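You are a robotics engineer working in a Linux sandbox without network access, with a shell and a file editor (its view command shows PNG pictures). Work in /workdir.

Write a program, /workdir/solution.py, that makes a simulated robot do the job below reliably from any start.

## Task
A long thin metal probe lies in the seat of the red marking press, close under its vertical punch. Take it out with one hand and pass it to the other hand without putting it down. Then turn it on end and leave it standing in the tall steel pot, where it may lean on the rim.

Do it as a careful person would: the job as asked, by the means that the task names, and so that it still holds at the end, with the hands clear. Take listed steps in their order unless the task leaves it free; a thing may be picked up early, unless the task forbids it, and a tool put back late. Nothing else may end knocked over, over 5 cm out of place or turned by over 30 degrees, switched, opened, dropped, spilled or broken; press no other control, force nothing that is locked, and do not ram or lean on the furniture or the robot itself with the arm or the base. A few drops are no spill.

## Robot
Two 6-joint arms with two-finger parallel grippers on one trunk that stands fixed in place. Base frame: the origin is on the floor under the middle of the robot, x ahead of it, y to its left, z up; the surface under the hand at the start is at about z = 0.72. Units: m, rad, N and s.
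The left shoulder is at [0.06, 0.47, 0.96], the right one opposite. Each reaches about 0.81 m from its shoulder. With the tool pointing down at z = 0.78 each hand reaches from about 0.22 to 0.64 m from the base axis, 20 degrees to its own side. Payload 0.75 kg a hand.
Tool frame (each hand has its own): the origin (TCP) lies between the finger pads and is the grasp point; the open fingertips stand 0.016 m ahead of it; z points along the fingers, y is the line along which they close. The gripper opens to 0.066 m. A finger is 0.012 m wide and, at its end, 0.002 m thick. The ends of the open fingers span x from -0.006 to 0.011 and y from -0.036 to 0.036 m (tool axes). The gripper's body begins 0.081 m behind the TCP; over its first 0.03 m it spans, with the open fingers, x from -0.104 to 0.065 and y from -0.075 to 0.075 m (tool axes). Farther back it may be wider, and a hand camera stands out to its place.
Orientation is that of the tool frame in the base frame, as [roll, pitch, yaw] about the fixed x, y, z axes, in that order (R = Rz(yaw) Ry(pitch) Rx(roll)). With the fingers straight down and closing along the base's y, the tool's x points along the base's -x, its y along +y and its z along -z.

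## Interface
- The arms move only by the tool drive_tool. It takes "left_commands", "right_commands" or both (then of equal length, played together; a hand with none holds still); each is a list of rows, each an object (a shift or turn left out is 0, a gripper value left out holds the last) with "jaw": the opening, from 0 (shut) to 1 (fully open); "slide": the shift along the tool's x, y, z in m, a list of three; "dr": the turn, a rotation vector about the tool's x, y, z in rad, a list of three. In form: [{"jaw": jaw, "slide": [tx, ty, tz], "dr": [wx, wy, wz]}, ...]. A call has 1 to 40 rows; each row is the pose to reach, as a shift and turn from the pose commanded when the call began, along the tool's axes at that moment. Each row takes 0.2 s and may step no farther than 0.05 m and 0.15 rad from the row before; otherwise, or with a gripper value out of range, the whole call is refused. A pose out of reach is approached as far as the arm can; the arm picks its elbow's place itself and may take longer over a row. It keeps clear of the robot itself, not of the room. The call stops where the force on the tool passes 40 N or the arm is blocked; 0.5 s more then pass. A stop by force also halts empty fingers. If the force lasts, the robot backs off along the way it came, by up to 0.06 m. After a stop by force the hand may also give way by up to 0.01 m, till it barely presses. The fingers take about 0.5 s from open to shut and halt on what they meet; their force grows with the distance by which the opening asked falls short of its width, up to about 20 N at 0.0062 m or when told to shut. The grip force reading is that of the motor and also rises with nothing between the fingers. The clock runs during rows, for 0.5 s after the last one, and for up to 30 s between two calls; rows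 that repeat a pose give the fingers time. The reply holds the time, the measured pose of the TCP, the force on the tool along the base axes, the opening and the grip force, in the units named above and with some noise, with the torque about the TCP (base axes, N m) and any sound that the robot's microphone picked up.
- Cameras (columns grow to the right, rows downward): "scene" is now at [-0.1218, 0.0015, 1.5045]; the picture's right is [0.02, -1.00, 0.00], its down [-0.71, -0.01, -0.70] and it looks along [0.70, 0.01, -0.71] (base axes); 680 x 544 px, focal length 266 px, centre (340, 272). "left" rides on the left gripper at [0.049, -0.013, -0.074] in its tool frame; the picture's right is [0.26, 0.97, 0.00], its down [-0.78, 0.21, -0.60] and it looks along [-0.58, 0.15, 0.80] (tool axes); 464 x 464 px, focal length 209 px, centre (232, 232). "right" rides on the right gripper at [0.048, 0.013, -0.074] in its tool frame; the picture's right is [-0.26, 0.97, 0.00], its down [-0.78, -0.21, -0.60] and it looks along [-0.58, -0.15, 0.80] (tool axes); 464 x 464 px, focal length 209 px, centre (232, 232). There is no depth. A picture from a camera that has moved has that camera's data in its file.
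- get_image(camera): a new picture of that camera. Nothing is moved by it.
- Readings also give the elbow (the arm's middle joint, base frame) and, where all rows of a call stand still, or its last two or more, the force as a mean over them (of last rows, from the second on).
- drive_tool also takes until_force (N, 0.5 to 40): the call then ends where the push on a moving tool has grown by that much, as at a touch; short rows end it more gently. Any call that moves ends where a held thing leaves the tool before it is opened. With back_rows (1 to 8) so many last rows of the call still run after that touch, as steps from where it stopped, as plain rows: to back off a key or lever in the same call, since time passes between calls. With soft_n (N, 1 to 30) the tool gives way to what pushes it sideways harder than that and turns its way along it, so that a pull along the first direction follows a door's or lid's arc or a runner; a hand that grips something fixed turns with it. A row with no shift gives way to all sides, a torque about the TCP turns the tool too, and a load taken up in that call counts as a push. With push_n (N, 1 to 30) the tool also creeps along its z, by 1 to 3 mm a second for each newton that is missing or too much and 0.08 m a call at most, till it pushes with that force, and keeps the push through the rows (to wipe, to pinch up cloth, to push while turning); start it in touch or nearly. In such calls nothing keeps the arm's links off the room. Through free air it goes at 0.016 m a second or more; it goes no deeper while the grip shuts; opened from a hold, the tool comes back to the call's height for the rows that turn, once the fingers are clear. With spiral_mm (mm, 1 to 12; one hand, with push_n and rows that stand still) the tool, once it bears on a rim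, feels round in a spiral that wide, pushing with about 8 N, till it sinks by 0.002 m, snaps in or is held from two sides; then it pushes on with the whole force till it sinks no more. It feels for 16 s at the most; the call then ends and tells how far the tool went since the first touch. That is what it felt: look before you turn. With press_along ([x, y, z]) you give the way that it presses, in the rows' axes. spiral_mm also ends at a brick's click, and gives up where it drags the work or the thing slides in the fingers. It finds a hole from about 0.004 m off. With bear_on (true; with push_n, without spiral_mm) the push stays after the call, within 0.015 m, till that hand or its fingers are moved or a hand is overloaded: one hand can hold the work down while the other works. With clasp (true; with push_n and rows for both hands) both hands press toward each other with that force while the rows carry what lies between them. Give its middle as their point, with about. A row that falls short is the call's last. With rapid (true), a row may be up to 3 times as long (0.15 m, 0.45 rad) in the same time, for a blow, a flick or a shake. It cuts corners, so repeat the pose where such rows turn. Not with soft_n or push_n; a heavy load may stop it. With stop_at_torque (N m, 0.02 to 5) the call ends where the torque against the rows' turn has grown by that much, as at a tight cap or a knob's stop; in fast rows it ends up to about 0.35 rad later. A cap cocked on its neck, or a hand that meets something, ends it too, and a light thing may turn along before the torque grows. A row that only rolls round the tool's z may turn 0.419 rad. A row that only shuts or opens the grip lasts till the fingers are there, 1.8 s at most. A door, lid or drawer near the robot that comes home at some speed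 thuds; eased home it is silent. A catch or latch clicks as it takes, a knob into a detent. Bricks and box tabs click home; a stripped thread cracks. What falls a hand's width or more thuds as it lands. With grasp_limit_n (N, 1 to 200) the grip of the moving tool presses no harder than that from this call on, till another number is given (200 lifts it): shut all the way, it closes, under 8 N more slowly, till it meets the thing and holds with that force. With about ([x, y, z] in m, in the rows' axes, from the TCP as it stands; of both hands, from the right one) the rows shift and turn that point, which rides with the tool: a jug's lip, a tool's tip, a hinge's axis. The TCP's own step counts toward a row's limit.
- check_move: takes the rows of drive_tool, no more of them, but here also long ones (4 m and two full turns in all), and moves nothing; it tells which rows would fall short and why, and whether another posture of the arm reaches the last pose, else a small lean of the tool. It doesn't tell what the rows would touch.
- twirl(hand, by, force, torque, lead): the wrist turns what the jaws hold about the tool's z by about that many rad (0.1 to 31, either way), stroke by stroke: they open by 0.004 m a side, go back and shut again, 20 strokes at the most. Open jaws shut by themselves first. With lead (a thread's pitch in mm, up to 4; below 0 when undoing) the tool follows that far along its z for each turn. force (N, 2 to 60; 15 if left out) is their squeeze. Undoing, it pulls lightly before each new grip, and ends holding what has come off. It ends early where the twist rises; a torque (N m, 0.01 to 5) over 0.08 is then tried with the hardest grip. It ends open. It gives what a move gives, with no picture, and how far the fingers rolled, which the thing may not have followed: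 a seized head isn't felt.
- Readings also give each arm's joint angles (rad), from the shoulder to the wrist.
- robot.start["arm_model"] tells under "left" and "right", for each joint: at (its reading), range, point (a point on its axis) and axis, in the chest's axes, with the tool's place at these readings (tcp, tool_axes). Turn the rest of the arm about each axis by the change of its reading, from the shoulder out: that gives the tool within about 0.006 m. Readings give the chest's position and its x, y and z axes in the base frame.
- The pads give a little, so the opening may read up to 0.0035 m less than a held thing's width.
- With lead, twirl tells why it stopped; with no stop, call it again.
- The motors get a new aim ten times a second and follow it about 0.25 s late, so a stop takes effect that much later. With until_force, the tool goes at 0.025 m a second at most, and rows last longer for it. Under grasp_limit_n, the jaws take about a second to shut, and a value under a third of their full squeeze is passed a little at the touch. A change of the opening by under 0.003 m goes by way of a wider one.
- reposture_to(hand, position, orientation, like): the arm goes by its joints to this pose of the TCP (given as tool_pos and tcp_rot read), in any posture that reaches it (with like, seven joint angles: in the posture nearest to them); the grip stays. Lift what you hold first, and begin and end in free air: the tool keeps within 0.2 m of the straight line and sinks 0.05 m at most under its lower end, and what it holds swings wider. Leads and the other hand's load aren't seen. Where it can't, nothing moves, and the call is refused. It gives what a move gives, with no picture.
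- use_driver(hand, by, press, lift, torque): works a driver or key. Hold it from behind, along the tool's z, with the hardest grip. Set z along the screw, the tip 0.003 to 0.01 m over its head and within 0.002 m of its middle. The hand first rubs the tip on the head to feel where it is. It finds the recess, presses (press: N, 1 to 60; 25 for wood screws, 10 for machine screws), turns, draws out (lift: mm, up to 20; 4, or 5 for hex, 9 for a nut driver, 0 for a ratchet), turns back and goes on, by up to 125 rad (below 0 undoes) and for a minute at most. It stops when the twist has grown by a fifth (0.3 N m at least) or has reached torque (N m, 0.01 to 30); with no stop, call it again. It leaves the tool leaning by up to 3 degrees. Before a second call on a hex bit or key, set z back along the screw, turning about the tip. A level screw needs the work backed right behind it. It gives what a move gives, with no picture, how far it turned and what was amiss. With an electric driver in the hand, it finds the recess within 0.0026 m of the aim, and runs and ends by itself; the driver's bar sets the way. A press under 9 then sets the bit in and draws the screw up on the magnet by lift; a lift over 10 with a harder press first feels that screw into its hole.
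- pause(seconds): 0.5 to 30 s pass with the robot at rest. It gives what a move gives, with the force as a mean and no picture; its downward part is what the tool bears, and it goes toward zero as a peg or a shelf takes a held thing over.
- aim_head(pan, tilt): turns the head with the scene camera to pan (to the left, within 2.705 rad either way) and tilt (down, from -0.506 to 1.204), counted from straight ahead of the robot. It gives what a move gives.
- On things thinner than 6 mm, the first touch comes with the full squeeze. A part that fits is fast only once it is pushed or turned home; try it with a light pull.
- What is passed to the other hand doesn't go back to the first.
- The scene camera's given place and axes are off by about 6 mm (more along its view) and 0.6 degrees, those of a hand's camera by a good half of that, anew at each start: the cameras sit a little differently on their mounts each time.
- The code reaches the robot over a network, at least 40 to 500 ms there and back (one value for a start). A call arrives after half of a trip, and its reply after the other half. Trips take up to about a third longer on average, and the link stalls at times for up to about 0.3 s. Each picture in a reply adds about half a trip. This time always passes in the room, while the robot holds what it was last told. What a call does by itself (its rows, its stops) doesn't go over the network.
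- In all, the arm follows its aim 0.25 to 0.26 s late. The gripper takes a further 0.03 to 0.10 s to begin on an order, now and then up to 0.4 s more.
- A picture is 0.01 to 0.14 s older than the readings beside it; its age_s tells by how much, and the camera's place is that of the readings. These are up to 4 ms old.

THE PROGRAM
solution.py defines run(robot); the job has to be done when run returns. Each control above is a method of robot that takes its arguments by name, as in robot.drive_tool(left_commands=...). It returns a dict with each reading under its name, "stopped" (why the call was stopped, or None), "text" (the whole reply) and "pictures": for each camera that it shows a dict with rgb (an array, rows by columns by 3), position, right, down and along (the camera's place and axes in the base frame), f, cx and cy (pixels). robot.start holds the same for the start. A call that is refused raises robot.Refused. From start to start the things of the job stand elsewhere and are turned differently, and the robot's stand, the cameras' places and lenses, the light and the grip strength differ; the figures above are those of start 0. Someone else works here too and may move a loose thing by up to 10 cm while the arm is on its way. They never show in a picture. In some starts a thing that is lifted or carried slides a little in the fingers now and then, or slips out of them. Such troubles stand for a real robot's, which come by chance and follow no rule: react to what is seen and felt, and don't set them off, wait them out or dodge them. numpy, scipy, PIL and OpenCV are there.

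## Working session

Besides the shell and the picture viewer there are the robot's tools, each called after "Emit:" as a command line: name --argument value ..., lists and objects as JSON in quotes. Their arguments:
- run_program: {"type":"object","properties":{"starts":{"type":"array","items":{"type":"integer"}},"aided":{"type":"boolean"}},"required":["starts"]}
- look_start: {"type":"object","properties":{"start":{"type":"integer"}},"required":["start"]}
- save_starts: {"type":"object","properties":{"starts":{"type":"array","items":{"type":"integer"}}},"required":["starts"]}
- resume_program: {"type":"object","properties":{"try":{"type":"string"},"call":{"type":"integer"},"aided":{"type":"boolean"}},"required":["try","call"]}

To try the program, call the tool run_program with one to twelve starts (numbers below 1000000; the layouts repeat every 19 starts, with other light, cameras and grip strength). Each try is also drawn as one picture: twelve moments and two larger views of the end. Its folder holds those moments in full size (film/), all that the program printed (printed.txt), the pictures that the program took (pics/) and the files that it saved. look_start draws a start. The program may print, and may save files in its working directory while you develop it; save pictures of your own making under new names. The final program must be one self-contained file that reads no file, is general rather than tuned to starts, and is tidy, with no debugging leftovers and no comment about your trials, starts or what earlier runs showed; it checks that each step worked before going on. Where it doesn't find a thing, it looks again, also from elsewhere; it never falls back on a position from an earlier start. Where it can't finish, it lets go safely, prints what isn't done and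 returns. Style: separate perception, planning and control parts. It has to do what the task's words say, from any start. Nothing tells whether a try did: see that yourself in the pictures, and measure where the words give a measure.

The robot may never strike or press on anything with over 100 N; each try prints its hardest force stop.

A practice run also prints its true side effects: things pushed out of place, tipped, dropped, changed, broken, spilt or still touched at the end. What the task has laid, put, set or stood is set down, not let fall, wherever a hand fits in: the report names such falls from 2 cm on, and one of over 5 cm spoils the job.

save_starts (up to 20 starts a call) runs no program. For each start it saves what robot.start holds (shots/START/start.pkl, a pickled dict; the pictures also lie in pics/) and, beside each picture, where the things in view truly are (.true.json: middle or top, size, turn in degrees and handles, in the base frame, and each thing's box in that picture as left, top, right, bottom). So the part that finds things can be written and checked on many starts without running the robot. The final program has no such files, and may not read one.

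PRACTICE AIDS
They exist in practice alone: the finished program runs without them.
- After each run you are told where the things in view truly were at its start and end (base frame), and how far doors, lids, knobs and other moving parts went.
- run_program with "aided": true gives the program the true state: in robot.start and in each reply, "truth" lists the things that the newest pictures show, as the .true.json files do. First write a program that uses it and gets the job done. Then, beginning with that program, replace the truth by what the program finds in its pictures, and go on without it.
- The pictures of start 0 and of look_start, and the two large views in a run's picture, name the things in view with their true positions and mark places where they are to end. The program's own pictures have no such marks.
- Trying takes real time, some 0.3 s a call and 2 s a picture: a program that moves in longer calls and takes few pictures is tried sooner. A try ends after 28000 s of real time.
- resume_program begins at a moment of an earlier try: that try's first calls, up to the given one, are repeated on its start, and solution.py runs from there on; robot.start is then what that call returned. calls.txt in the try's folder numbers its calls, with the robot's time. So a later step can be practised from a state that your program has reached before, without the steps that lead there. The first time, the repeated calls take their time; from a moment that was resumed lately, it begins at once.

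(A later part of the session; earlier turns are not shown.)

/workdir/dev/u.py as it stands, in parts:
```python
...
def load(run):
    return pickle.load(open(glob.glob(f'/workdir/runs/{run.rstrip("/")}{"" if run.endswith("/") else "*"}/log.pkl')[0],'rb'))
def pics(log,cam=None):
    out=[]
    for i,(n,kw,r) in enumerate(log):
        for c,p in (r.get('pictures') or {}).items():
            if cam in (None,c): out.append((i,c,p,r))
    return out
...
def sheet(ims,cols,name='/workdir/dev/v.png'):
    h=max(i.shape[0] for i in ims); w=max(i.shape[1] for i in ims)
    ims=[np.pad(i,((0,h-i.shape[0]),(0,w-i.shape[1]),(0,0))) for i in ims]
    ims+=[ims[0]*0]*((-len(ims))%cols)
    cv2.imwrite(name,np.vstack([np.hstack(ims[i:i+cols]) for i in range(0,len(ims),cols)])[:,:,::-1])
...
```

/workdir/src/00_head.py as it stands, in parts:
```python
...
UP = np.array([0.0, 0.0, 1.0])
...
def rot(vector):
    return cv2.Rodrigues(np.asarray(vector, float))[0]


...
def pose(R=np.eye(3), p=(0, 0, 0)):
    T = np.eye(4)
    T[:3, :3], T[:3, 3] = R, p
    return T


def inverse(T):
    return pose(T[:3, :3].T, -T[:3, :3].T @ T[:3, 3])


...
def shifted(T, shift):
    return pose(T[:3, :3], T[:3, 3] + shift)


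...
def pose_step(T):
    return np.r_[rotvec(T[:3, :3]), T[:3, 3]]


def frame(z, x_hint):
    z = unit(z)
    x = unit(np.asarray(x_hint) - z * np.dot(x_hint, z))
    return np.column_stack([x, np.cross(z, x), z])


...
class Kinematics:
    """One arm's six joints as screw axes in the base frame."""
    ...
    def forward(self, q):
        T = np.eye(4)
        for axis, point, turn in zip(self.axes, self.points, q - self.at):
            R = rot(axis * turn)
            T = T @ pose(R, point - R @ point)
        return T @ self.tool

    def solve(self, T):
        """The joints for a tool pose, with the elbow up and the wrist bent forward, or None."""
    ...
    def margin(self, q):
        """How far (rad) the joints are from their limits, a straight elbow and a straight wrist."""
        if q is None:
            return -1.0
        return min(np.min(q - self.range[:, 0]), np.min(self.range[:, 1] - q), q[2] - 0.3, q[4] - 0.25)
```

```bash
cd /workdir && cat src/10_press.py
```

```text
# ======================================================================================
# Perception
# ======================================================================================

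class View:
    """A white-balanced picture and the pose of the camera that took it."""

    def __init__(self, camera, picture, joints=None):
        self.camera, self.joints = camera, joints
        rgb = picture["rgb"].astype(np.float32)
        grey = rgb.mean(2)
        neutral = (rgb.max(2) < 250) & (np.ptp(rgb, axis=2) < 0.3 * grey)
        neutral &= grey >= np.percentile(grey[neutral], 70)
        cast = np.median(rgb[neutral], axis=0)
        self.rgb = rgb * (cast.mean() / cast)
        self.grey = self.rgb.mean(2)
        self.f = picture["f"]
        self.centre = np.array([picture["cx"], picture["cy"]]) - 0.5
        axes = np.column_stack([picture["right"], picture["down"], picture["along"]])
        self.read_pose = self.pose = pose(rot(rotvec(axes)), picture["position"])

    @property
    def eye(self):
        return self.pose[:3, 3]

    def pixels(self, points, T=None):
        """Project points of the base frame, or of a frame T given in the camera's."""
        p = apply(inverse(self.pose) if T is None else T, points)
        return p[..., :2] / np.maximum(p[..., 2:], 1e-3) * self.f + self.centre

    def rays(self, pixels):
        p = (np.asarray(pixels, float) - self.centre) / self.f
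        return unit(np.concatenate([p, np.ones_like(p[..., :1])], -1) @ self.pose[:3, :3].T)

    def at_height(self, pixels, z):
        rays = self.rays(pixels)
        return self.eye + rays * ((z - self.eye[2]) / rays[..., 2:])

    def shows(self, pixels, border=1):
        return np.all((pixels >= border) & (pixels <= np.array(self.grey.shape[::-1]) - 1 - border), -1)


def sample(image, pixels):
    """Interpolated image values at an array of pixels of any shape."""
    flat = np.asarray(pixels, np.float32).reshape(-1, 2)
    padded = np.pad(flat, ((0, -len(flat) % 1024), (0, 0))).reshape(-1, 1024, 2)
    values = cv2.remap(image, padded, None, cv2.INTER_LINEAR, borderMode=cv2.BORDER_REPLICATE)
    return values.reshape(-1, *image.shape[2:])[:len(flat)].reshape(*np.shape(pixels)[:-1], *image.shape[2:])


def filled(shape, polygons):
    mask = np.zeros(shape, np.uint8)
    for polygon in polygons:
        cv2.fillPoly(mask, [np.clip(polygon * 16, -1e5, 1e5).round().astype(np.int32)], 1, shift=4)
    return mask


def grown(mask, pixels):
    return cv2.dilate(mask, cv2.getStructuringElement(cv2.MORPH_ELLIPSE, (2 * pixels + 1,) * 2))


# ---- The hand's own fingers

# Outlines of the open fingers in the right hand's picture, from the tip's corner on; the left
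# hand's picture is its mirror image. The same corners in the tool frame follow.
FINGER_OUTLINES = [
    np.array([(164, 207), (172, 220), (135, 420), (110, 464), (0, 464), (0, 290), (70, 262)], float),
    np.array([(304, 172), (464, 178), (464, 405), (440, 415), (400, 378), (306, 191)], float)]
FINGER_CORNERS = np.array([(0.007, -0.033, 0.015), (0.007, 0.033, 0.015)])


def finger_outlines(view):
    if view.camera == "scene":
        return []
    if view.camera == "right":
        return FINGER_OUTLINES
    return [outline * (-1, 1) + (2 * view.centre[0], 0) for outline in FINGER_OUTLINES]


def camera_shift(views, mount):
    """How far the hand's camera sits from its given place, told by the fingertips, or None.

    The fingers are dark in every picture, what lies behind them only in some.
    """
    view, reach, radius = views[0], 16, 22
    bright = np.max([v.grey / np.percentile(v.grey, 90) for v in views], axis=0).astype(np.float32)
    moves = []
    for outline in finger_outlines(view):
        inside = filled(bright.shape, [outline])
        outer, inner = grown(inside, 2) - inside, inside & grown(1 - inside, 2)
        x, y = outline[0].astype(int)
        window = np.s_[y - radius:y + radius + 1, x - radius:x + radius + 1]
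        template = outer[window] / outer[window].sum() - inner[window] / inner[window].sum()
        around = bright[y - radius - reach:y + radius + reach + 1, x - radius - reach:x + radius + reach + 1]
        _, contrast, _, place = cv2.minMaxLoc(cv2.matchTemplate(around, template.astype(np.float32), cv2.TM_CCORR))
        if contrast < 0.25:
            return None
        moves.append(np.array(place) - reach)
    corners = FINGER_CORNERS * (1, 1 if view.camera == "right" else -1, 1)
    seen = view.pixels(corners, inverse(mount)) + moves
    return least_squares(
        lambda shift: (view.pixels(corners, inverse(mount @ pose(p=shift))) - seen).ravel(), np.zeros(3)).x


# ---- The press

class Block:
    """A box with rounded edges."""

    def __init__(self, low, high, radius=0.0):
        self.low, self.high, self.radius = np.array(low), np.array(high), radius
        self.corners = np.array(list(itertools.product(*zip(self.low + radius, self.high - radius))))

    def outline(self, view, T):
        """The straight pieces of the block's outline, as pairs of points on the block."""
        eye = inverse(T)[:3, 3]
        order = cv2.convexHull(view.pixels(self.corners, T).astype(np.float32), returnPoints=False)[:, 0]
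        ends = np.stack([self.corners[order], self.corners[np.roll(order, -1)]], 1)
        normals = unit(np.cross(ends[:, 0] - eye, ends[:, 1] - eye))
        normals *= np.sign(np.sum(normals * (ends[:, 0] - self.corners.mean(0)), 1))[:, None]
        return ends + self.radius * normals[:, None]

    def polygon(self, view, T):
        return view.pixels(self.outline(view, T).reshape(-1, 3), T)

    def distance(self, points):
        return np.linalg.norm(points - np.clip(points, self.low, self.high), axis=-1)


# The press's frame: origin in the seat under the punch, x to its back, y along the seat, z up.
SEAT_HEIGHT = 0.042
RED_BLOCKS = [Block((-0.043, -0.069, -SEAT_HEIGHT), (0.110, 0.069, -0.019), 0.003),   # foot
              Block((0.047, -0.0215, -0.030), (0.105, 0.0215, 0.156), 0.010),         # column
              Block((-0.020, -0.0217, 0.095), (0.070, 0.0217, 0.156), 0.008)]         # head
STEEL_BLOCKS = [Block((-0.014, -0.050, -0.019), (0.014, 0.050, 0.006)),               # seat
                Block((-0.009, -0.009, 0.050), (0.009, 0.009, 0.215)),                # ram
                Block((0.011, -0.042, 0.114), (0.039, -0.020, 0.142))]                # lever's hub
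LEVER = Block((-0.025, -0.046, 0.140), (0.035, -0.022, 0.360))


def press_pose(x, y, z, yaw):
    return pose(rot(UP * yaw), (x, y, z))


def red_mask(view):
    rgb = cv2.GaussianBlur(view.rgb, (0, 0), 0.7)
    red, other = rgb[..., 0], rgb[..., 1:].max(2)
    return ((red - other) / (red + other + 6) > 0.21).astype(np.uint8)


def match_press(view, red, T, reach):
    """Slide the press's shape over the red mask: the overlap (1 at best) and the pose so turned."""
    pad = reach + 4
    shape = (red.shape[0] + 2 * pad, red.shape[1] + 2 * pad)
    body = filled(shape, [b.polygon(view, T) + pad for b in RED_BLOCKS])
    steel = filled(shape, [b.polygon(view, T) + pad for b in STEEL_BLOCKS])
    weight = (body * (1 - steel) - (grown(body, 4) - body).astype(np.float32))[reach:-reach, reach:-reach]
    x, y, w, h = cv2.boundingRect((weight != 0).astype(np.uint8))
    if (weight > 0).sum() < 100:
        return 0.0, T
    around = np.pad(red, pad).astype(np.float32)[y:y + h + 2 * reach, x:x + w + 2 * reach]
    _, score, _, place = cv2.minMaxLoc(cv2.matchTemplate(around, weight[y:y + h, x:x + w], cv2.TM_CCORR))
    middle = np.array([x + w / 2, y + h / 2]) - 4
    before, after = view.rays([middle, middle + place - reach]) @ view.pose[:3, :3]
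    return score / (weight > 0).sum(), pose(rot(np.cross(before, after))) @ T


def search_press(view):
    """The pose of the red patch that is most like the press, standing on the bench, or None."""
    red = red_mask(view)
    _, _, stats, middles = cv2.connectedComponentsWithStats(grown(red, 2))
    best, found = 0.55, None
    for area, middle in zip(stats[1:, cv2.CC_STAT_AREA], middles[1:]):
        if area < 200 or view.rays(middle)[2] > -0.2:
            continue
        spot = view.at_height(middle, BENCH_Z + 0.08)
        for yaw in np.radians(np.arange(-180, 180, 10)):
            guess = press_pose(*spot[:2], BENCH_Z + SEAT_HEIGHT, yaw) @ pose(p=(-0.04, 0, 0))
            score, T = match_press(view, red, inverse(view.pose) @ guess, 14)
            if score > best:
                place = view.at_height(view.pixels(np.zeros(3), T), guess[2, 3])
                best, found = score, press_pose(*place, yaw)
    return found


def press_edges(view, red, T, reach):
    """Points of the press's outline, where each is seen, the outline's normals, and how many were tried."""
    blocks = RED_BLOCKS + STEEL_BLOCKS
    covers = [grown(filled(red.shape, [b.polygon(view, T)]), 2) for b in blocks]
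    fingers = grown(filled(red.shape, finger_outlines(view)), 9)
    points, normals = [], []
    for index, block in enumerate(RED_BLOCKS):
        hidden = np.max([fingers] + covers[:index] + covers[index + 1:], axis=0)
        middle = view.pixels(block.corners, T).mean(0)
        for ends in block.outline(view, T):
            a, b = view.pixels(ends, T)
            count = min(int(np.linalg.norm(b - a) / 2) + 1, 100)
            along = ends[0] + np.outer((np.arange(count) + 0.5) / count, ends[1] - ends[0])
            pixels = view.pixels(along, T)
            along = along[view.shows(pixels, 4) & (sample(hidden, pixels) == 0)]
            normal = unit([b[1] - a[1], a[0] - b[0] + 1e-9])
            points += list(along)
            normals += [normal * np.sign(normal @ (a - middle))] * len(along)
    if not points:
        return np.zeros((0, 3)), np.zeros((0, 2)), np.zeros((0, 2)), 1
    points, normals = np.array(points), np.array(normals)
    steps = np.arange(-reach - 3, reach + 3.1, 0.5)
    lines = view.pixels(points, T)[:, None] + steps[:, None] * normals[:, None]
    is_red = sample(red.astype(np.float32), lines) > 0.5
    runs = np.lib.stride_tricks.sliding_window_view(is_red, 9, axis=1)
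    border = runs[..., :4].all(-1) & ~runs[..., 4:].any(-1)
    first = np.argmin(np.where(border, np.abs(steps[3:-5]), np.inf), axis=1)
    colours = sample(view.rgb, lines)[np.arange(len(points))[:, None], first[:, None] + np.arange(9)]
    change = colours[:, -1] - colours[:, 0]
    outside = np.einsum("ijk,ik->ij", colours - colours[:, :1], change) / (np.sum(change ** 2, 1)[:, None] + 1e-6)
    offsets = steps[first + 8] + 0.25 - 0.5 * np.clip(outside, 0, 1).sum(1)
    seen = view.pixels(points, T) + offsets[:, None] * normals
    hit = border.any(1)
    return points[hit], seen[hit], normals[hit], len(points)


def fit_press(view, guess):
    """The press's pose in the camera's frame and its covariance, from its outline, or None."""
    red = red_mask(view)
    expected = inverse(view.pose) @ guess
    sight = unit(apply(expected, (0.03, 0, 0.04)))
    _, start = max((match_press(view, red, pose(rot(sight * roll)) @ expected, 60)
                    for roll in np.radians([-8, -4, 0, 4, 8])), key=lambda match: match[0])
    step = np.zeros(6)
    for reach in (10, 8, 6, 4, 3, 2):
        points, seen, normals, tried = press_edges(view, red, step_pose(step) @ start, reach)
        if len(points) < 25:
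            return None

        def misfit(step):
            gaps = np.sum((view.pixels(points, step_pose(step) @ start) - seen) * normals, 1)
            return np.r_[gaps, step[:3] / 0.1, step[3:] / 0.03]

        fit = least_squares(misfit, step, loss="cauchy", f_scale=max(0.7, reach / 4), x_scale=[1] * 3 + [0.2] * 3)
        step = fit.x
    if np.sum(np.abs(fit.fun[:-6]) < 1.0) < 0.55 * tried:
        return None
    return step_pose(step) @ start, 2.0 ** 2 * np.linalg.inv(fit.jac.T @ fit.jac)


# ---- Self-calibration

class Calibration:
    """Finds the joints' zero errors and the press's place from all pictures of the press together."""

    JOINT_SPREAD = np.radians([1.5, 1.0, 1.0, 4.0, 2.5, 2.5])
    CAMERA_SPREAD = np.r_[np.radians([0.4] * 3), 0.003, 0.003, 0.004]
    POSTURE_SPREAD = np.r_[np.radians([0.45] * 3), [0.002] * 3]

    def __init__(self, kinematics, mounts):
        self.kinematics, self.mounts = kinematics, mounts
        self.values = {"press": np.array([0, 0, BENCH_Z + SEAT_HEIGHT, 0]), "scene": np.zeros(6),
                       "left": np.zeros(12), "right": np.zeros(12)}
        self.shifts = {}
        self.sightings = []

    @property
    def press(self):
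        return press_pose(*self.values["press"])

    def set_press(self, T):
        self.values["press"] = np.r_[T[:3, 3], np.arctan2(T[1, 0], T[0, 0])]
        self.sightings = []

    def offsets(self, hand):
        return self.values[hand][6:]

    def mount(self, hand):
        return self.mounts[hand] @ step_pose(self.values[hand][:6])

    def corrected(self, hand, joints, read):
        """The true pose of something that rides on the hand, from the pose that is read."""
        forward = self.kinematics[hand].forward
        return forward(joints + self.offsets(hand)) @ inverse(forward(joints)) @ read

    def camera_pose(self, view):
        T = view.read_pose @ step_pose(self.values[view.camera][:6])
        return T if view.camera == "scene" else self.corrected(view.camera, view.joints, T)

    def add(self, view, T, covariance):
        spread = self.POSTURE_SPREAD * (0.3 if view.camera == "scene" else 1)
        weight = np.linalg.cholesky(np.linalg.inv(covariance + np.diag(spread ** 2))).T
        self.sightings.append((view, T, weight))
        self.solve()

    def solve(self):
        cuts = np.cumsum([len(v) for v in self.values.values()])[:-1]

        def misfit(x):
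            self.values = dict(zip(self.values, np.split(x, cuts)))
            terms = [weight @ pose_step(inverse(self.camera_pose(view)) @ self.press @ inverse(T))
                     for view, T, weight in self.sightings]
            terms += [[(self.values["press"][2] - BENCH_Z - SEAT_HEIGHT) / 0.002],
                      self.values["scene"] / (1.5 * self.CAMERA_SPREAD)]
            for hand in self.kinematics:
                terms += [self.values[hand][:6] / self.CAMERA_SPREAD, self.offsets(hand) / self.JOINT_SPREAD]
            terms += [(self.values[hand][3:6] - shift) / 0.0007 for hand, shift in self.shifts.items()]
            return np.concatenate(terms)

        misfit(least_squares(misfit, np.concatenate(list(self.values.values())), loss="soft_l1", f_scale=2.0,
                             x_scale="jac", ftol=1e-5).x)
```

```bash
cd /workdir && cat dev/e3.py dev/logger.py dev/u.py dev/fake.py dev/t7.py
```

```text
class Arm:
    def __init__(s, robot, hand):
        s.robot, s.hand = robot, hand; s.kin = Kinematics(robot.start, hand); s.take(robot.start); s.aim = s.read
        p = robot.start['pictures'][hand]
        s.mount = inverse(s.read) @ pose(rot(rotvec(np.column_stack([p['right'], p['down'], p['along']]))), p['position'])
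    def take(s, r):
        s.q = np.array(r[s.hand + '_joint angles'])[Kinematics.JOINTS]
        s.read = pose(Rotation.from_euler('xyz', r[s.hand + '_tcp_rot']).as_matrix(), r[s.hand + '_tool_pos'])
    def go(s, T):
        q0 = s.kin.solve(s.aim); q1 = s.kin.solve(T)
        if s.kin.margin(q1) < 0: print('unreachable', s.hand, q1); return False
        P = [s.kin.forward(q0 + (q1 - q0) * t) for t in np.linspace(0, 1, 21)]
        d = np.array([pose_step(inverse(a) @ b) for a, b in zip(P, P[1:])])
        n = int(np.ceil(max(20 * np.linalg.norm(d[:, :3], axis=1).max() / 0.11, 20 * np.linalg.norm(d[:, 3:], axis=1).max() / 0.035, np.abs(q1 - q0).max() / 0.15, 1)))
        P = [s.kin.forward(q0 + (q1 - q0) * k / n) for k in list(range(1, n + 1)) + [n]]
        for i in range(0, len(P), 20):
            D = [pose_step(inverse(s.aim) @ p) for p in P[i:i + 20]]
            r = s.robot.drive_tool(**{s.hand + '_commands': [dict(dr=d[:3].tolist(), slide=d[3:].tolist()) for d in D]})
            s.aim = P[i:i + 20][-1]; s.take(r)
        print(s.hand, 'q', np.round(s.q, 2), 'dq', np.round(q1 - q0, 2), 'lag', np.round((q1 - s.q) * 1e3))
        return True
    def view(s, eye, target, roll):
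        z = unit(target - eye); y = unit(UP - z * z[2]); R = np.column_stack([np.cross(y, z), y, z]) @ rot([0, 0, roll])
        return pose(R, eye) @ inverse(s.mount)
def grasp_frame(W, theta, phi):
    u, v, w = W[:3, :3].T
    return frame(np.cos(theta) * v + np.sin(theta) * (np.sin(phi) * u - np.cos(phi) * w), v)
def run(robot):
    tr = {t['name']: t for t in robot.start['truth']}
    R, L = Arm(robot, 'right'), Arm(robot, 'left')
    down = frame([0, 0, -1], [-1, 0, 0])
    L.go(pose(down, [0.30, 0.50, 1.05])); R.go(pose(down, [0.28, -0.60, 1.05]))
    robot.aim_head(pan=0.0, tilt=0.85)
    r = robot.get_image(camera='scene'); tr.update({t['name']: t for t in r['truth']})
    W = pose(rot([0, 0, np.radians(tr['metal probe']['yaw'] + 90)]), tr['metal probe']['centre'])
    mid = apply(W, [0.02, 0, 0.04]); pot = np.array(tr['steel pot']['centre'])
    def look(A, T):
        if A.go(T): robot.get_image(camera=A.hand)
    def best(A, Ts):
        return max(Ts, key=lambda T: A.kin.margin(A.kin.solve(T)))
    f = unit((mid - R.kin.shoulder) * [1, 1, 0]); l = np.cross(UP, f)
    for b, side, up, roll in ((0.26, 0.02, 0.22, 0.4), (0.22, -0.12, 0.2, -0.7)):
        look(R, R.view(mid - f * b + l * side + UP * up, mid, roll))
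    def score(a):
        G = pose(grasp_frame(W, *a), apply(W, [0, -0.08, 0]))
        return min(0.15, *[R.kin.margin(R.kin.solve(shifted(G, -G[:3, 2] * b))) for b in (0, 0.1)]) - 0.05 * a[1] - 0.05 * abs(a[0] - 0.78)
    th, phi = max(itertools.product(np.radians(np.arange(30, 60, 5)), np.radians(np.arange(0, 40, 5))), key=score)
    G = pose(grasp_frame(W, th, phi), apply(W, [0, -0.08, 0]))
    print('phi', np.degrees([th, phi]).round())
    for back, up in ((0.10, 0.08), (0.08, 0.02), (0.05, 0.01)):
        look(R, shifted(G, -G[:3, 2] * back + UP * up))
    R.go(shifted(G, -G[:3, 2] * 0.1 + UP * 0.1))
    R.go(pose(down, [0.28, -0.60, 1.05]))
    for e, rolls in (([0.33, 0.10, 1.10], [0.6]), ([0.36, 0.08, 1.08], [-.4]), ([0.42, 0.10, 1.08], [-1.4])):
        look(L, best(L, [L.view(np.array(e), mid, a) for a in rolls]))
    out = unit((pot - L.kin.shoulder) * [1, 1, 0])
    for h, back in ((1.03, 0.05), (0.93, 0.02)):
        for tilt in np.radians(np.arange(0, 70, 5)):
            T = pose(frame(out * np.sin(tilt) - UP * np.cos(tilt), -out), pot * [1, 1, 0] + UP * h - out * back)
            if L.kin.margin(L.kin.solve(T)) > 0.2: break
        look(L, T)


# ---- development only
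import pickle as _pickle
_run = run
class _Logged:
    def __init__(s, robot):
        s._r = robot; s.start = robot.start; s.Refused = robot.Refused; s.log = [('start', {}, robot.start)]
    def __getattr__(s, name):
        f = getattr(s._r, name)
        def call(**kw):
            r = f(**kw); s.log.append((name, kw, r))
            if r.get('stopped'): print('   [stopped]', len(s.log)-1, r.get('time'), r['stopped'])
            return r
        return call
def run(robot):
    L = _Logged(robot)
    try:
        _run(L)
    finally:
        _pickle.dump(L.log, open('log.pkl', 'wb'))
import pickle,numpy as np,cv2,glob,json
def load(run):
    return pickle.load(open(glob.glob(f'/workdir/runs/{run.rstrip("/")}{"" if run.endswith("/") else "*"}/log.pkl')[0],'rb'))
def pics(log,cam=None):
    out=[]
    for i,(n,kw,r) in enumerate(log):
        for c,p in (r.get('pictures') or {}).items():
            if cam in (None,c): out.append((i,c,p,r))
    return out
def proj(p,X):
    X=np.atleast_2d(X)-p['position']
    z=X@p['along']
    return np.stack([p['cx']+p['f']*(X@p['right'])/z,p['cy']+p['f']*(X@p['down'])/z],-1)
def sheet(ims,cols,name='/workdir/dev/v.png'):
    h=max(i.shape[0] for i in ims); w=max(i.shape[1] for i in ims)
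    ims=[np.pad(i,((0,h-i.shape[0]),(0,w-i.shape[1]),(0,0))) for i in ims]
    ims+=[ims[0]*0]*((-len(ims))%cols)
    cv2.imwrite(name,np.vstack([np.hstack(ims[i:i+cols]) for i in range(0,len(ims),cols)])[:,:,::-1])
def zoom(im,c,r,k,gamma=1.0):
    x,y=int(c[0]),int(c[1]); im=np.pad(im,((r,r),(r,r),(0,0)))
    s=cv2.resize(im[y:y+2*r,x:x+2*r],None,fx=k,fy=k,interpolation=cv2.INTER_CUBIC)
    return (255*(s/255.)**gamma).astype(np.uint8)
# offline dry run: ideal robot, checks reach and prints the lowest points
import pickle,json,sys,numpy as np
from scipy.spatial.transform import Rotation as Ro
class Fake:
    Refused=RuntimeError
    def __init__(s,k,G):
        s.start=pickle.load(open(f'/workdir/shots/{k}/start.pkl','rb')); s.G=G
        s.start['truth']=json.load(open(f'/workdir/shots/{k}/pics/000_scene.true.json'))['things']
        s.K={h:G['Kinematics'](s.start,h) for h in('left','right')}
        s.T={h:G['pose'](Ro.from_euler('xyz',s.start[h+'_tcp_rot']).as_matrix(),s.start[h+'_tool_pos']) for h in s.K}; s.trace=[]
    def drive_tool(s,**kw):
        r={'stopped':None}
        for h in s.K:
            T0=s.T[h]
            for row in kw.get(h+'_commands',[]):
                s.T[h]=T0@s.G['pose'](s.G['rot'](row['dr']),row['slide']); s.trace.append((h,s.T[h]))
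            r[h+'_joint angles']=np.insert(s.K[h].solve(s.T[h]),2,0); r[h+'_tool_pos']=s.T[h][:3,3]; r[h+'_tcp_rot']=Ro.from_matrix(s.T[h][:3,:3]).as_euler('xyz')
        return r
    def aim_head(s,**k): return {}
    def get_image(s,**k): return {'truth':s.start['truth']}
if __name__=='__main__':
    G={}; exec(open('../src/00_head.py').read()+open('e3.py').read(),G)
    for k in map(int,sys.argv[1:]):
        print('==',k); F=Fake(k,G); G['run'](F)
exec(open('../src/00_head.py').read()+open('../src/10_press.py').read())
from u import *
import time,sys
np.set_printoptions(linewidth=220,suppress=True)
def rp(r,h): return pose(Rotation.from_euler('xyz',r[h+'_tcp_rot']).as_matrix(),r[h+'_tool_pos'])
for s in (1,2,3,4,9,15):
    L=load(f'004_start{s}/'); st=L[0][2]; tr={t['name']:t for t in st['truth']}
    K={h:Kinematics(st,h) for h in('left','right')}
    M={h:inverse(rp(st,h))@View(h,st['pictures'][h]).pose for h in K}
    C=Calibration(K,M); V=[]
    for i,c,p,r in pics(L)[3:]:
        V.append(View(c,p,None if c=='scene' else np.array(L[i-1][2][c+'_joint angles'])[Kinematics.JOINTS]))
    t=time.time(); W=search_press(V[0]); C.set_press(W); true=np.r_[tr['metal probe']['centre'],np.radians(tr['metal probe']['yaw']+90)]
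    f=lambda: np.round((C.values['press']-true)*[1e3,1e3,1e3,57.3],1)
    print('==',s,'search',f(),round(time.time()-t,2))
    for h in K:
        sh=camera_shift([v for v in V if v.camera==h][:3],M[h]); print('  shift',h,None if sh is None else np.round(sh*1e3,1))
        if sh is not None: C.shifts[h]=sh
    for v in V[:9]:
        t=time.time(); v.pose=C.camera_pose(v); r=fit_press(v,C.press)
        if r is None: print('  ',v.camera,'FAIL'); continue
        e=inverse(v.pose)@C.press@inverse(r[0]); tip=apply(inverse(M.get(v.camera,np.eye(4))),[0,0,0])
        C.add(v,*r); v.pose=C.camera_pose(v); e2=inverse(v.pose)@C.press@inverse(r[0])
        print('  ',v.camera,'pre',np.round(np.degrees(rotvec(e[:3,:3])),1),np.round((apply(e,tip)-tip)*1e3),'post',np.round(np.degrees(rotvec(e2[:3,:3])),1),np.round((apply(e2,tip)-tip)*1e3),'sd',np.round(np.sqrt(np.diag(r[1]))[[0,3]]*[57,1e3],1),'press',f(),round(time.time()-t,1))
    for h in K: print('  ',h,np.round(np.degrees(C.offsets(h)),1),np.round(C.values[h][3:6]*1e3,1))
```

```bash
cd /workdir && ls runs/004_start1 runs/004_start1/pics runs/004_start1/film start0/pics; cat runs/004_start1/printed.txt | tail -40; cat shots/0/pics/000_scene.true.json | head -c 3000
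```

```text
runs/004_start1:
calls.txt
film
film.png
log.pkl
pics
printed.txt
solution.py

runs/004_start1/film:
00_0s.png
01_8s.png
02_10s.png
03_10s.png
04_17s.png
05_25s.png
06_30s.png
07_39s.png
08_46s.png
09_46s.png
10_52s.png
11_52s.png

runs/004_start1/pics:
000_left.json
000_left.png
000_right.json
000_right.png
000_scene.json
000_scene.png
005_scene.json
005_scene.png
007_right.json
007_right.png
010_right.json
010_right.png
014_right.json
014_right.png
016_right.json
016_right.png
018_right.json
018_right.png
025_left.json
025_left.png
027_left.json
027_left.png
030_left.json
030_left.png
032_left.json
032_left.png
035_left.json
035_left.png

start0/pics:
000_left.json
000_left.png
000_right.json
000_right.png
000_scene.json
000_scene.png
left q [-0.14 -0.37  1.99  0.01  1.54 -0.14] dq [-1.04 -0.72  0.73 -0.   -0.02 -1.04] lag [ 13. -16.   3. -14.  -0.  14.]
right q [-0.55 -0.32  1.95  0.02  1.53 -0.55] dq [-1.41 -0.48  0.58 -0.   -0.11 -1.41] lag [ 13. -24.   2. -17.  -4.  17.]
right q [ 0.06  0.03  1.92  0.3   0.96 -0.12] dq [ 0.6   0.37 -0.04  0.29 -0.58  0.43] lag [  7.   7.  -6. -10. -11.  13.]
right q [-0.01  0.06  1.99 -0.16  0.56 -1.32] dq [-0.09  0.04  0.08 -0.47 -0.39 -1.2 ] lag [ -2.   4.   4. -23.  -1.  12.]
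phi [50. 10.]
right q [-0.34  0.86  0.86  0.72  1.55  1.1 ] dq [-0.32  0.79 -1.13  0.89  0.99  2.41] lag [ -1.  -7.  -2. -12.  -3.   1.]
right q [-0.32  0.94  0.95  0.74  1.41  1.  ] dq [ 0.02  0.08  0.1   0.02 -0.15 -0.1 ] lag [  2.  -5.  11. -12. -13.  -1.]
right q [-0.28  0.99  0.97  0.75  1.33  0.98] dq [ 0.03  0.05  0.02  0.02 -0.07 -0.02] lag [ -1.  -3.  13.  -8. -11.  -6.]
right q [-0.34  0.89  0.83  0.73  1.59  1.14] dq [-0.06 -0.14 -0.17 -0.03  0.27  0.16] lag [ -1. -44. -14. -21.   2.   5.]
right q [-0.55 -0.32  1.95  0.02  1.53 -0.55] dq [-0.19 -1.18  1.14 -0.71 -0.06 -1.67] lag [ 14. -21.   2. -21.  -1.  17.]
left q [ 1.09  0.27  1.34 -0.46  1.07 -0.44] dq [ 1.21  0.67 -0.66 -0.46 -0.48 -0.31] lag [ -1.  12.  -4.  -1. -14.   1.]
left q [ 0.82  0.44  1.12  0.35  1.16 -0.26] dq [-0.27  0.17 -0.22  0.81  0.1   0.17] lag [-4. 11. -6.  6. -2. -3.]
left q [ 0.56  0.6   1.1   1.1   1.27 -0.09] dq [-0.26  0.16 -0.01  0.76  0.11  0.17] lag [-2.  9. -0.  9. -3. -4.]
left q [ 0.49 -0.16  1.87  0.01  1.44 -0.01] dq [-0.05 -0.79  0.77 -1.11  0.18  0.09] lag [  7. -13.   1. -12.   8.  11.]
left q [ 0.49 -0.01  2.    0.01  1.13 -0.01] dq [-0.    0.19  0.14  0.   -0.33 -0.  ] lag [  7.  19.   6. -10.  -5.   8.]
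{"time_s": 0.0, "things": [{"name": "metal probe", "centre": [0.63, -0.185, 0.762], "size": [0.199, 0.004, 0.004], "yaw": -90.0, "tilt": 0, "foot_top_z": [0.76, 0.764], "box": [366, 268, 416, 269]}, {"name": "steel pot", "centre": [0.477, 0.102, 0.775], "size": [0.066, 0.066, 0.11], "yaw": -72.0, "tilt": 0, "foot_top_z": [0.72, 0.83], "box": [304, 278, 325, 313]}, {"name": "press lever", "centre": [0.634, -0.219, 1.01], "handles": [[0.623, -0.219, 1.075]], "moves": "turns", "axis": [0.0, -1.0, 0.0], "pivot": [0.655, -0.219, 0.89], "now": -0.0, "shut_open": [0.0, 85.0], "box": [402, 188, 422, 243]}, {"name": "press ram", "centre": [0.63, -0.185, 0.892], "moves": "slides", "axis": [0.0, 0.0, -1.0], "now": -0.0, "shut_open": [0.0, 0.038], "box": [390, 224, 402, 263]}, {"name": "lid", "centre": [0.665, 0.018, 0.863], "size": [0.03, 0.03, 0.016], "yaw": -90.0, "tilt": 0, "foot_top_z": [0.855, 0.871], "box": [336, 239, 344, 247]}, {"name": "oil bottle", "centre": [0.665, 0.018, 0.794], "size": [0.052, 0.052, 0.148], "yaw": -90.0, "tilt": 0, "foot_top_z": [0.72, 0.868], "box": [333, 245, 347, 274]}]}
```

View /workdir/start0/pics/000_scene.png

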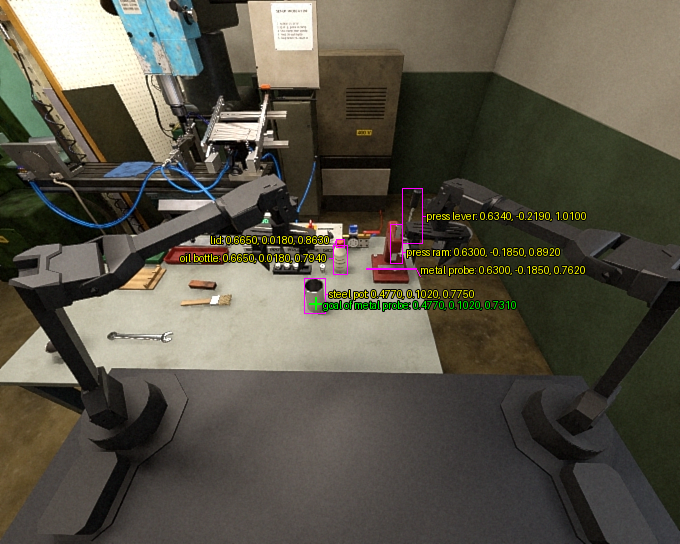

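```bash
cd /workdir/dev && python -c "
from u import *
L=load('004_start1/')
P=pics(L)[4:]
sheet([p['rgb'] for i,c,p,r in P],4)
"
```

```text
(no output)
```

View /workdir/dev/v.png

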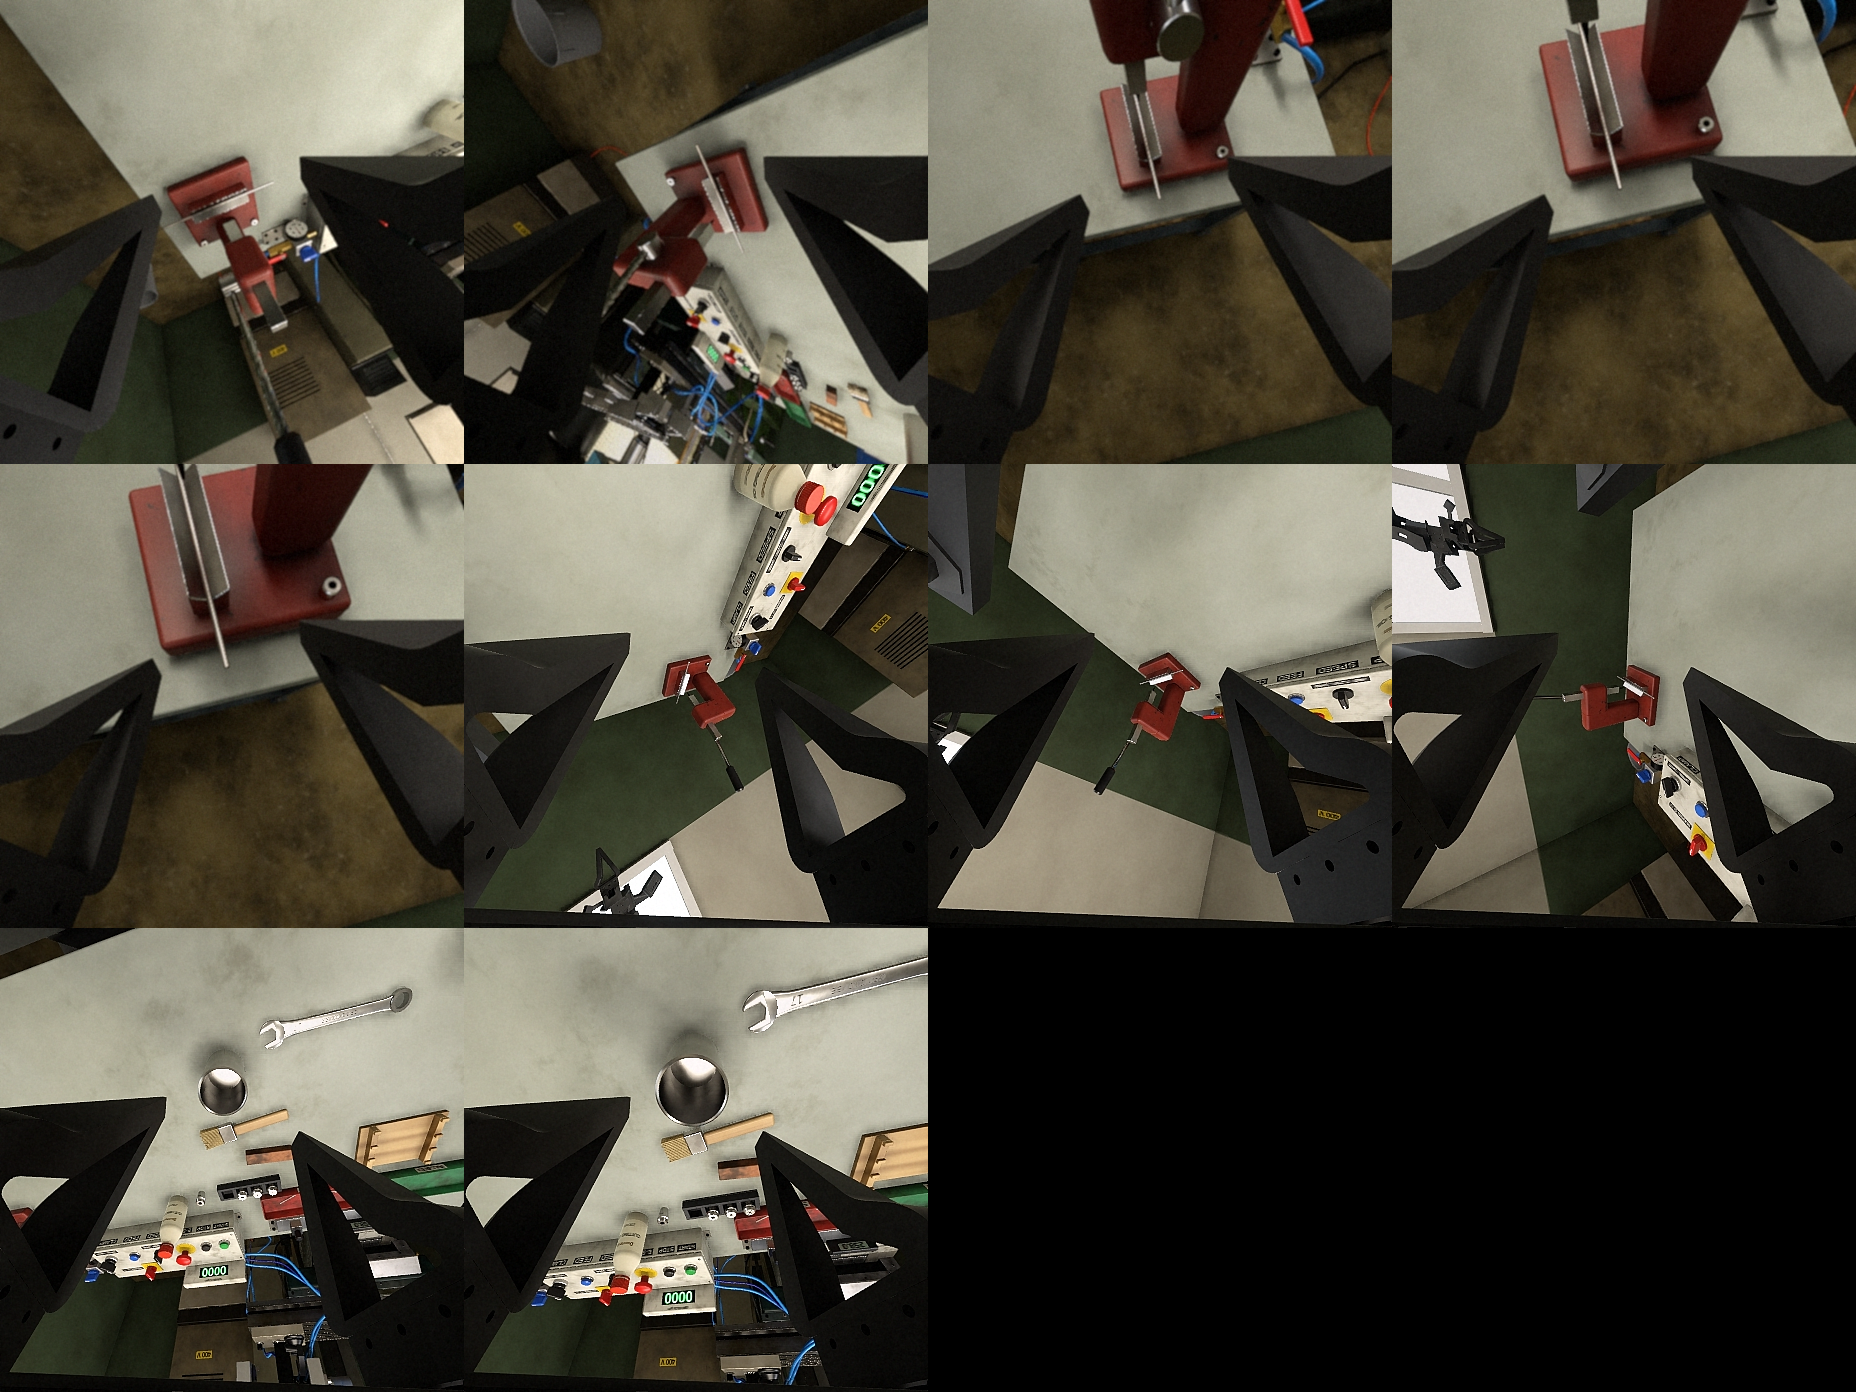

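```bash
cd /workdir/dev && cat > t8.py <<'EOF'
exec(open('../src/00_head.py').read())
import re,glob,pickle
np.set_printoptions(linewidth=220,suppress=True,precision=3)
st=pickle.load(open('../shots/0/start.pkl','rb')); K={h:Kinematics(st,h) for h in('left','right')}
print(K['left'].range.T, K['left'].points, K['left'].axes, K['left'].at)
rows=[]
for f in sorted(glob.glob('../runs/004_*/printed.txt')):
    for l in open(f):
        m=re.match(r'(left|right) q \[(.*)\] dq \[(.*)\] lag \[(.*)\]',l)
        if m: rows.append((f,m[1],*[np.array(m[i].split(),float) for i in (2,3,4)]))
for j in range(6):
    print('joint',j)
    for sg in (1,-1):
        R=[r for r in rows if r[3][j]*sg>0.04]
        reach=np.array([np.linalg.norm((K[r[1]].forward(r[2])[:3,3]-K[r[1]].shoulder)[:2]) for r in R]); y=np.array([r[4][j] for r in R])
        A=np.c_[np.ones(len(R)),reach-0.5]; c=np.linalg.lstsq(A,y,rcond=None)[0]
        print('  ',sg,len(R),'mean',y.mean().round(1),'sd',y.std().round(1),'fit',c.round(1),'res',(y-A@c).std().round(1))
        for f in sorted(set(r[0] for r in R)):
            print('       ',f[8:20],[[int(r[4][j]) for r in R if r[0]==f and r[1]==h] for h in ('left','right')]) if j in (1,2,3) else None
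EOF
python t8.py; python -c "
from u import *
L=load('004_start1/'); print(L[3][2]['text']); print(L[3][2].keys())"
```

```text
[[-3.054 -1.815  0.035 -3.054 -1.833 -3.054]
 [ 3.054  1.222  3.107  3.054  2.199  3.054]] [[0.06  0.47  0.912]
 [0.06  0.47  0.96 ]
 [0.14  0.371 1.238]
 [0.264 0.216 1.255]
 [0.327 0.138 1.263]
 [0.326 0.139 1.159]] [[ 0.     0.    -1.   ]
 [ 0.779  0.627  0.   ]
 [ 0.779  0.627  0.   ]
 [-0.624  0.777 -0.083]
 [ 0.779  0.627  0.   ]
 [ 0.008 -0.01   1.   ]] [ 0.894  0.232  1.256 -0.     1.667  0.893]
joint 0
   1 18 mean 2.1 sd 4.2 fit [  1.5 -10.5] res 4.1
   -1 48 mean 2.6 sd 7.2 fit [  0.6 -38. ] res 4.5
joint 1
   1 48 mean 7.9 sd 6.5 fit [  9.  -31.2] res 6.1
        004_start1/p [[12, 11, 9, 19], [7, -7, -5, -3]]
        004_start15/ [[8, 13, 8, 13], [12, 4, 6, 4]]
        004_start2/p [[8, 15, 17, 12], [11, 7, 7, 9]]
        004_start3/p [[12, 8, 9, -5, 6], [2, 4, 8, 5]]
        004_start4/p [[19, 18, 11, 20], [11, -5, -3]]
        004_start9/p [[14, 12, 5, 13], [3, 1, 8, 4]]
   -1 29 mean -21.5 sd 9.1 fit [-31.4 -60.6] res 5.2
        004_start1/p [[-16, -13], [-24, -44, -21]]
        004_start15/ [[-18, -20], [-18, -33, -20]]
        004_start2/p [[-17, -22], [-21, -36, -14]]
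        004_start3/p [[-19], [-12, -28, -10]]
        004_start4/p [[-12, -10], [-17, -43, -21]]
        004_start9/p [[-22, -19], [-16, -39, -18]]
joint 2
   1 45 mean 3.4 sd 3.9 fit [ 4.8 13.1] res 3.5
        004_start1/p [[3, 1, 6], [2, 4, 11, 2]]
        004_start15/ [[1, 8, 6, 6], [-4, 6, 1]]
        004_start2/p [[3, 1, 10], [3, 3, 5, -5]]
        004_start3/p [[1, 9, 10], [6, 8, 4, -2, 3]]
        004_start4/p [[-1, -2, -2], [-1, 2, 1, 9, 0, -1]]
        004_start9/p [[5, 5, 2, 5], [11, 3, 4]]
   -1 27 mean -6.9 sd 6.8 fit [-8.6 37.8] res 6.6
        004_start1/p [[-4, -6], [-2, -14]]
        004_start15/ [[-4, -10], [-4, -4]]
        004_start2/p [[-8, -10], [-4, -6, -12]]
        004_start3/p [[-5, 2, 13], [-11, -14]]
        004_start4/p [[-16, -17, -2], [2, -19]]
        004_start9/p [[-13, -12], [-5, -1]]
joint 3
   1 29 mean 5.2 sd 11.2 fit [4.9 6.5] res 11.2
        004_start1/p [[6, 9], [-10, -12]]
        004_start15/ [[6, 5], [-1, -6, -4]]
        004_start2/p [[7, 1], [1, -2, -2]]
        004_start3/p [[4, 0], [26, 28, 20, 10]]
        004_start4/p [[4, 5], [-10, -4]]
        004_start9/p [[1, -3], [29, 22, 20]]
   -1 28 mean -5.8 sd 12.5 fit [-3.9 32.3] res 11.9
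        004_start1/p [[-1, -12], [-23, -21]]
        004_start15/ [[0, -3], [-12, -13, -21]]
        004_start2/p [[-4, -9], [-13, -8, -21]]
        004_start3/p [[-4, -17], [23, 11, 3]]
        004_start4/p [[-2, -7], [-23, -16]]
        004_start9/p [[-3, -10], [23, 14, 7]]
joint 4
   1 26 mean 3.3 sd 5.6 fit [  2.6 -26.4] res 4.3
   -1 48 mean -5.3 sd 4.5 fit [ -5.6 -10.9] res 4.3
joint 5
   1 34 mean 1.4 sd 6.2 fit [ 1.4 -9.6] res 6.1
   -1 38 mean 3.1 sd 9.4 fit [ -1.1 -44.7] res 7.0
time: 9.4
left_tool_pos: [0.3008, 0.501, 1.0462]
left_tcp_rot: [-3.126, -0.012, 3.141]
left_force: [9.3, -0.8, 3.0]
left_moment: [0.09, 0.11, -0.02]
left_grip_width: 0.066
left_finger_force: 0.1
left_joint angles: [-0.14, -0.374, 0.0, 1.995, 0.014, 1.536, -0.141]
left_elbow: [0.0069, 0.4621, 1.2611]
right_tool_pos: [0.2812, -0.6007, 1.0444]
right_tcp_rot: [3.114, -0.013, -3.138]
right_force: [11.1, -5.7, 4.5]
right_moment: [0.03, 0.19, -0.02]
right_grip_width: 0.066
right_finger_force: 0.0
right_joint angles: [-0.546, -0.318, 0.0, 1.955, 0.017, 1.532, -0.552]
right_elbow: [0.0279, -0.451, 1.264]
chest position: [-0.0001, -0.0001, 0.9602]
chest axes: [[1.0, 0.0, 0.0], [0.0, 1.0, 0.0], [0.0, 0.0, 1.0]]
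head pan, tilt: [0.0, 0.85]
dict_keys(['stopped', 'text', 'time', 'left_tool_pos', 'left_tcp_rot', 'left_force', 'left_moment', 'left_grip_width', 'left_finger_force', 'left_joint angles', 'left_elbow', 'right_tool_pos', 'right_tcp_rot', 'right_force', 'right_moment', 'right_grip_width', 'right_finger_force', 'right_joint angles', 'right_elbow', 'chest position', 'chest axes', 'head pan, tilt', 'truth', 'pictures'])
```

```bash
cd /workdir/dev && cat > t9.py <<'EOF'
exec(open('../src/00_head.py').read())
import pickle
from u import *
np.set_printoptions(linewidth=220,suppress=True,precision=2)
st=pickle.load(open('../shots/0/start.pkl','rb')); K={h:Kinematics(st,h) for h in('left','right')}
L=load('004_start1/')
e=[]
for n,kw,r in L:
    if n=='drive_tool':
        for h in K:
            T=pose(Rotation.from_euler('xyz',r[h+'_tcp_rot']).as_matrix(),r[h+'_tool_pos']); e.append(pose_step(inverse(T)@Kinematics(L[0][2],h).forward(np.array(r[h+'_joint angles'])[Kinematics.JOINTS])))
print('model err',np.abs(e).max(0)*1e3)
def grasp(point,d,theta,roll):
    return pose(frame(d,UP)@rot(UP*roll)@rot([0,-theta,0]),point)
res=[]
for x,y,z in ((0.38,-0.05,0.93),(0.42,0.0,0.93),(0.45,-0.05,0.93),(0.45,0.05,0.93),(0.35,0,0.93)):
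  out=[]
  for az in (60,75,90,105,120):
    for el in (-15,0,15,30):
        d=rot(UP*np.radians(az))@rot([0,-np.radians(el),0])@[1,0,0]; m=np.array([x,y,z])
        def mr(roll):
            G=grasp(m-0.08*d,d,np.radians(50),roll); return min(K['right'].margin(K['right'].solve(shifted(G,-G[:3,2]*b))) for b in (0,0.08))
        def ml(roll):
            return min(K['left'].margin(K['left'].solve(grasp(m+(0.065+b)*d,-d,np.radians(17),roll+r))) for b,r in ((0,0),(0.08,0),(0.08,0.8)))
        rs=np.radians(np.arange(-60,61,15)); a=max(rs,key=mr); b=max(np.radians([-45,-30,-15,0]),key=ml)
        out.append((min(mr(a),ml(b)),az,el,np.degrees(a),mr(a),mr(0),np.degrees(b),ml(b)))
  out.sort(reverse=True); print(x,y,z); print(np.array(out[:6])); print(np.array([o for o in out if o[1]==90]))
EOF
python t9.py
```

```text
model err [2.45 2.31 1.74 0.56 1.04 0.93]
0.38 -0.05 0.93
[[  0.69  90.     0.    15.     0.8    0.55 -15.     0.69]
 [  0.66  75.    15.    30.     0.78   0.3    0.     0.66]
 [  0.63  75.    30.    15.     0.75   0.62   0.     0.63]
 [  0.57  75.     0.    45.     0.79   0.28   0.     0.57]
 [  0.57  90.    15.    15.     0.8    0.57 -45.     0.57]
 [  0.56 105.     0.     0.     0.8    0.8  -45.     0.56]]
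[[  0.69  90.     0.    15.     0.8    0.55 -15.     0.69]
 [  0.57  90.    15.    15.     0.8    0.57 -45.     0.57]
 [  0.56  90.   -15.    15.     0.78   0.72   0.     0.56]
 [  0.53  90.    30.     0.     0.76   0.76 -30.     0.53]]
0.42 0.0 0.93
[[  0.7   90.     0.    15.     0.7    0.59   0.     0.71]
 [  0.67  75.    30.    15.     0.68   0.52   0.     0.67]
 [  0.66  90.    15.    15.     0.66   0.55 -45.     0.68]
 [  0.66 105.     0.     0.     0.66   0.66 -45.     0.66]
 [  0.64  75.    15.    30.     0.7    0.26   0.     0.64]
 [  0.64  90.    30.     0.     0.64   0.64 -30.     0.64]]
[[  0.7   90.     0.    15.     0.7    0.59   0.     0.71]
 [  0.66  90.    15.    15.     0.66   0.55 -45.     0.68]
 [  0.64  90.    30.     0.     0.64   0.64 -30.     0.64]
 [  0.55  90.   -15.     0.     0.78   0.78   0.     0.55]]
0.45 -0.05 0.93
[[  0.58  90.     0.    15.     0.7    0.67   0.     0.58]
 [  0.57 105.     0.   -15.     0.66   0.65 -45.     0.57]
 [  0.56  90.    15.     0.     0.66   0.66 -30.     0.56]
 [  0.54  90.    30.   -15.     0.67   0.63 -15.     0.54]
 [  0.49 105.   -15.   -15.     0.74   0.66 -30.     0.49]
 [  0.46  75.    15.    30.     0.69   0.37   0.     0.46]]
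[[  0.58  90.     0.    15.     0.7    0.67   0.     0.58]
 [  0.56  90.    15.     0.     0.66   0.66 -30.     0.56]
 [  0.54  90.    30.   -15.     0.67   0.63 -15.     0.54]
 [  0.44  90.   -15.     0.     0.8    0.8    0.     0.44]]
0.45 0.05 0.93
[[  0.64  90.     0.     0.     0.64   0.64   0.     0.7 ]
 [  0.6  105.     0.   -15.     0.6    0.45 -45.     0.72]
 [  0.56 105.   -15.   -15.     0.56   0.09   0.     0.63]
 [  0.56  75.    15.    30.     0.56   0.23   0.     0.63]
 [  0.56  75.    30.    15.     0.56   0.43   0.     0.67]
 [  0.55  90.    15.     0.     0.55   0.55 -30.     0.71]]
[[  0.64  90.     0.     0.     0.64   0.64   0.     0.7 ]
 [  0.55  90.    15.     0.     0.55   0.55 -30.     0.71]
 [  0.53  90.   -15.   -15.     0.66   0.56   0.     0.53]
 [  0.52  90.    30.     0.     0.52   0.52 -30.     0.74]]
0.35 0 0.93
[[  0.77  90.     0.    30.     0.77   0.46 -30.     0.77]
 [  0.73  75.    15.    45.     0.73   0.18 -15.     0.77]
 [  0.71  75.     0.    45.     0.82   0.2    0.     0.71]
 [  0.7   75.    30.    30.     0.7    0.54 -30.     0.77]
 [  0.7   60.    30.   -45.     0.7   -0.01   0.     0.7 ]
 [  0.64  60.    15.   -60.     0.76  -0.14   0.     0.64]]
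[[  0.77  90.     0.    30.     0.77   0.46 -30.     0.77]
 [  0.63  90.    30.    15.     0.68   0.68 -45.     0.63]
 [  0.63  90.   -15.    15.     0.77   0.69   0.     0.63]
 [  0.61  90.    15.    30.     0.7    0.45 -45.     0.61]]
```

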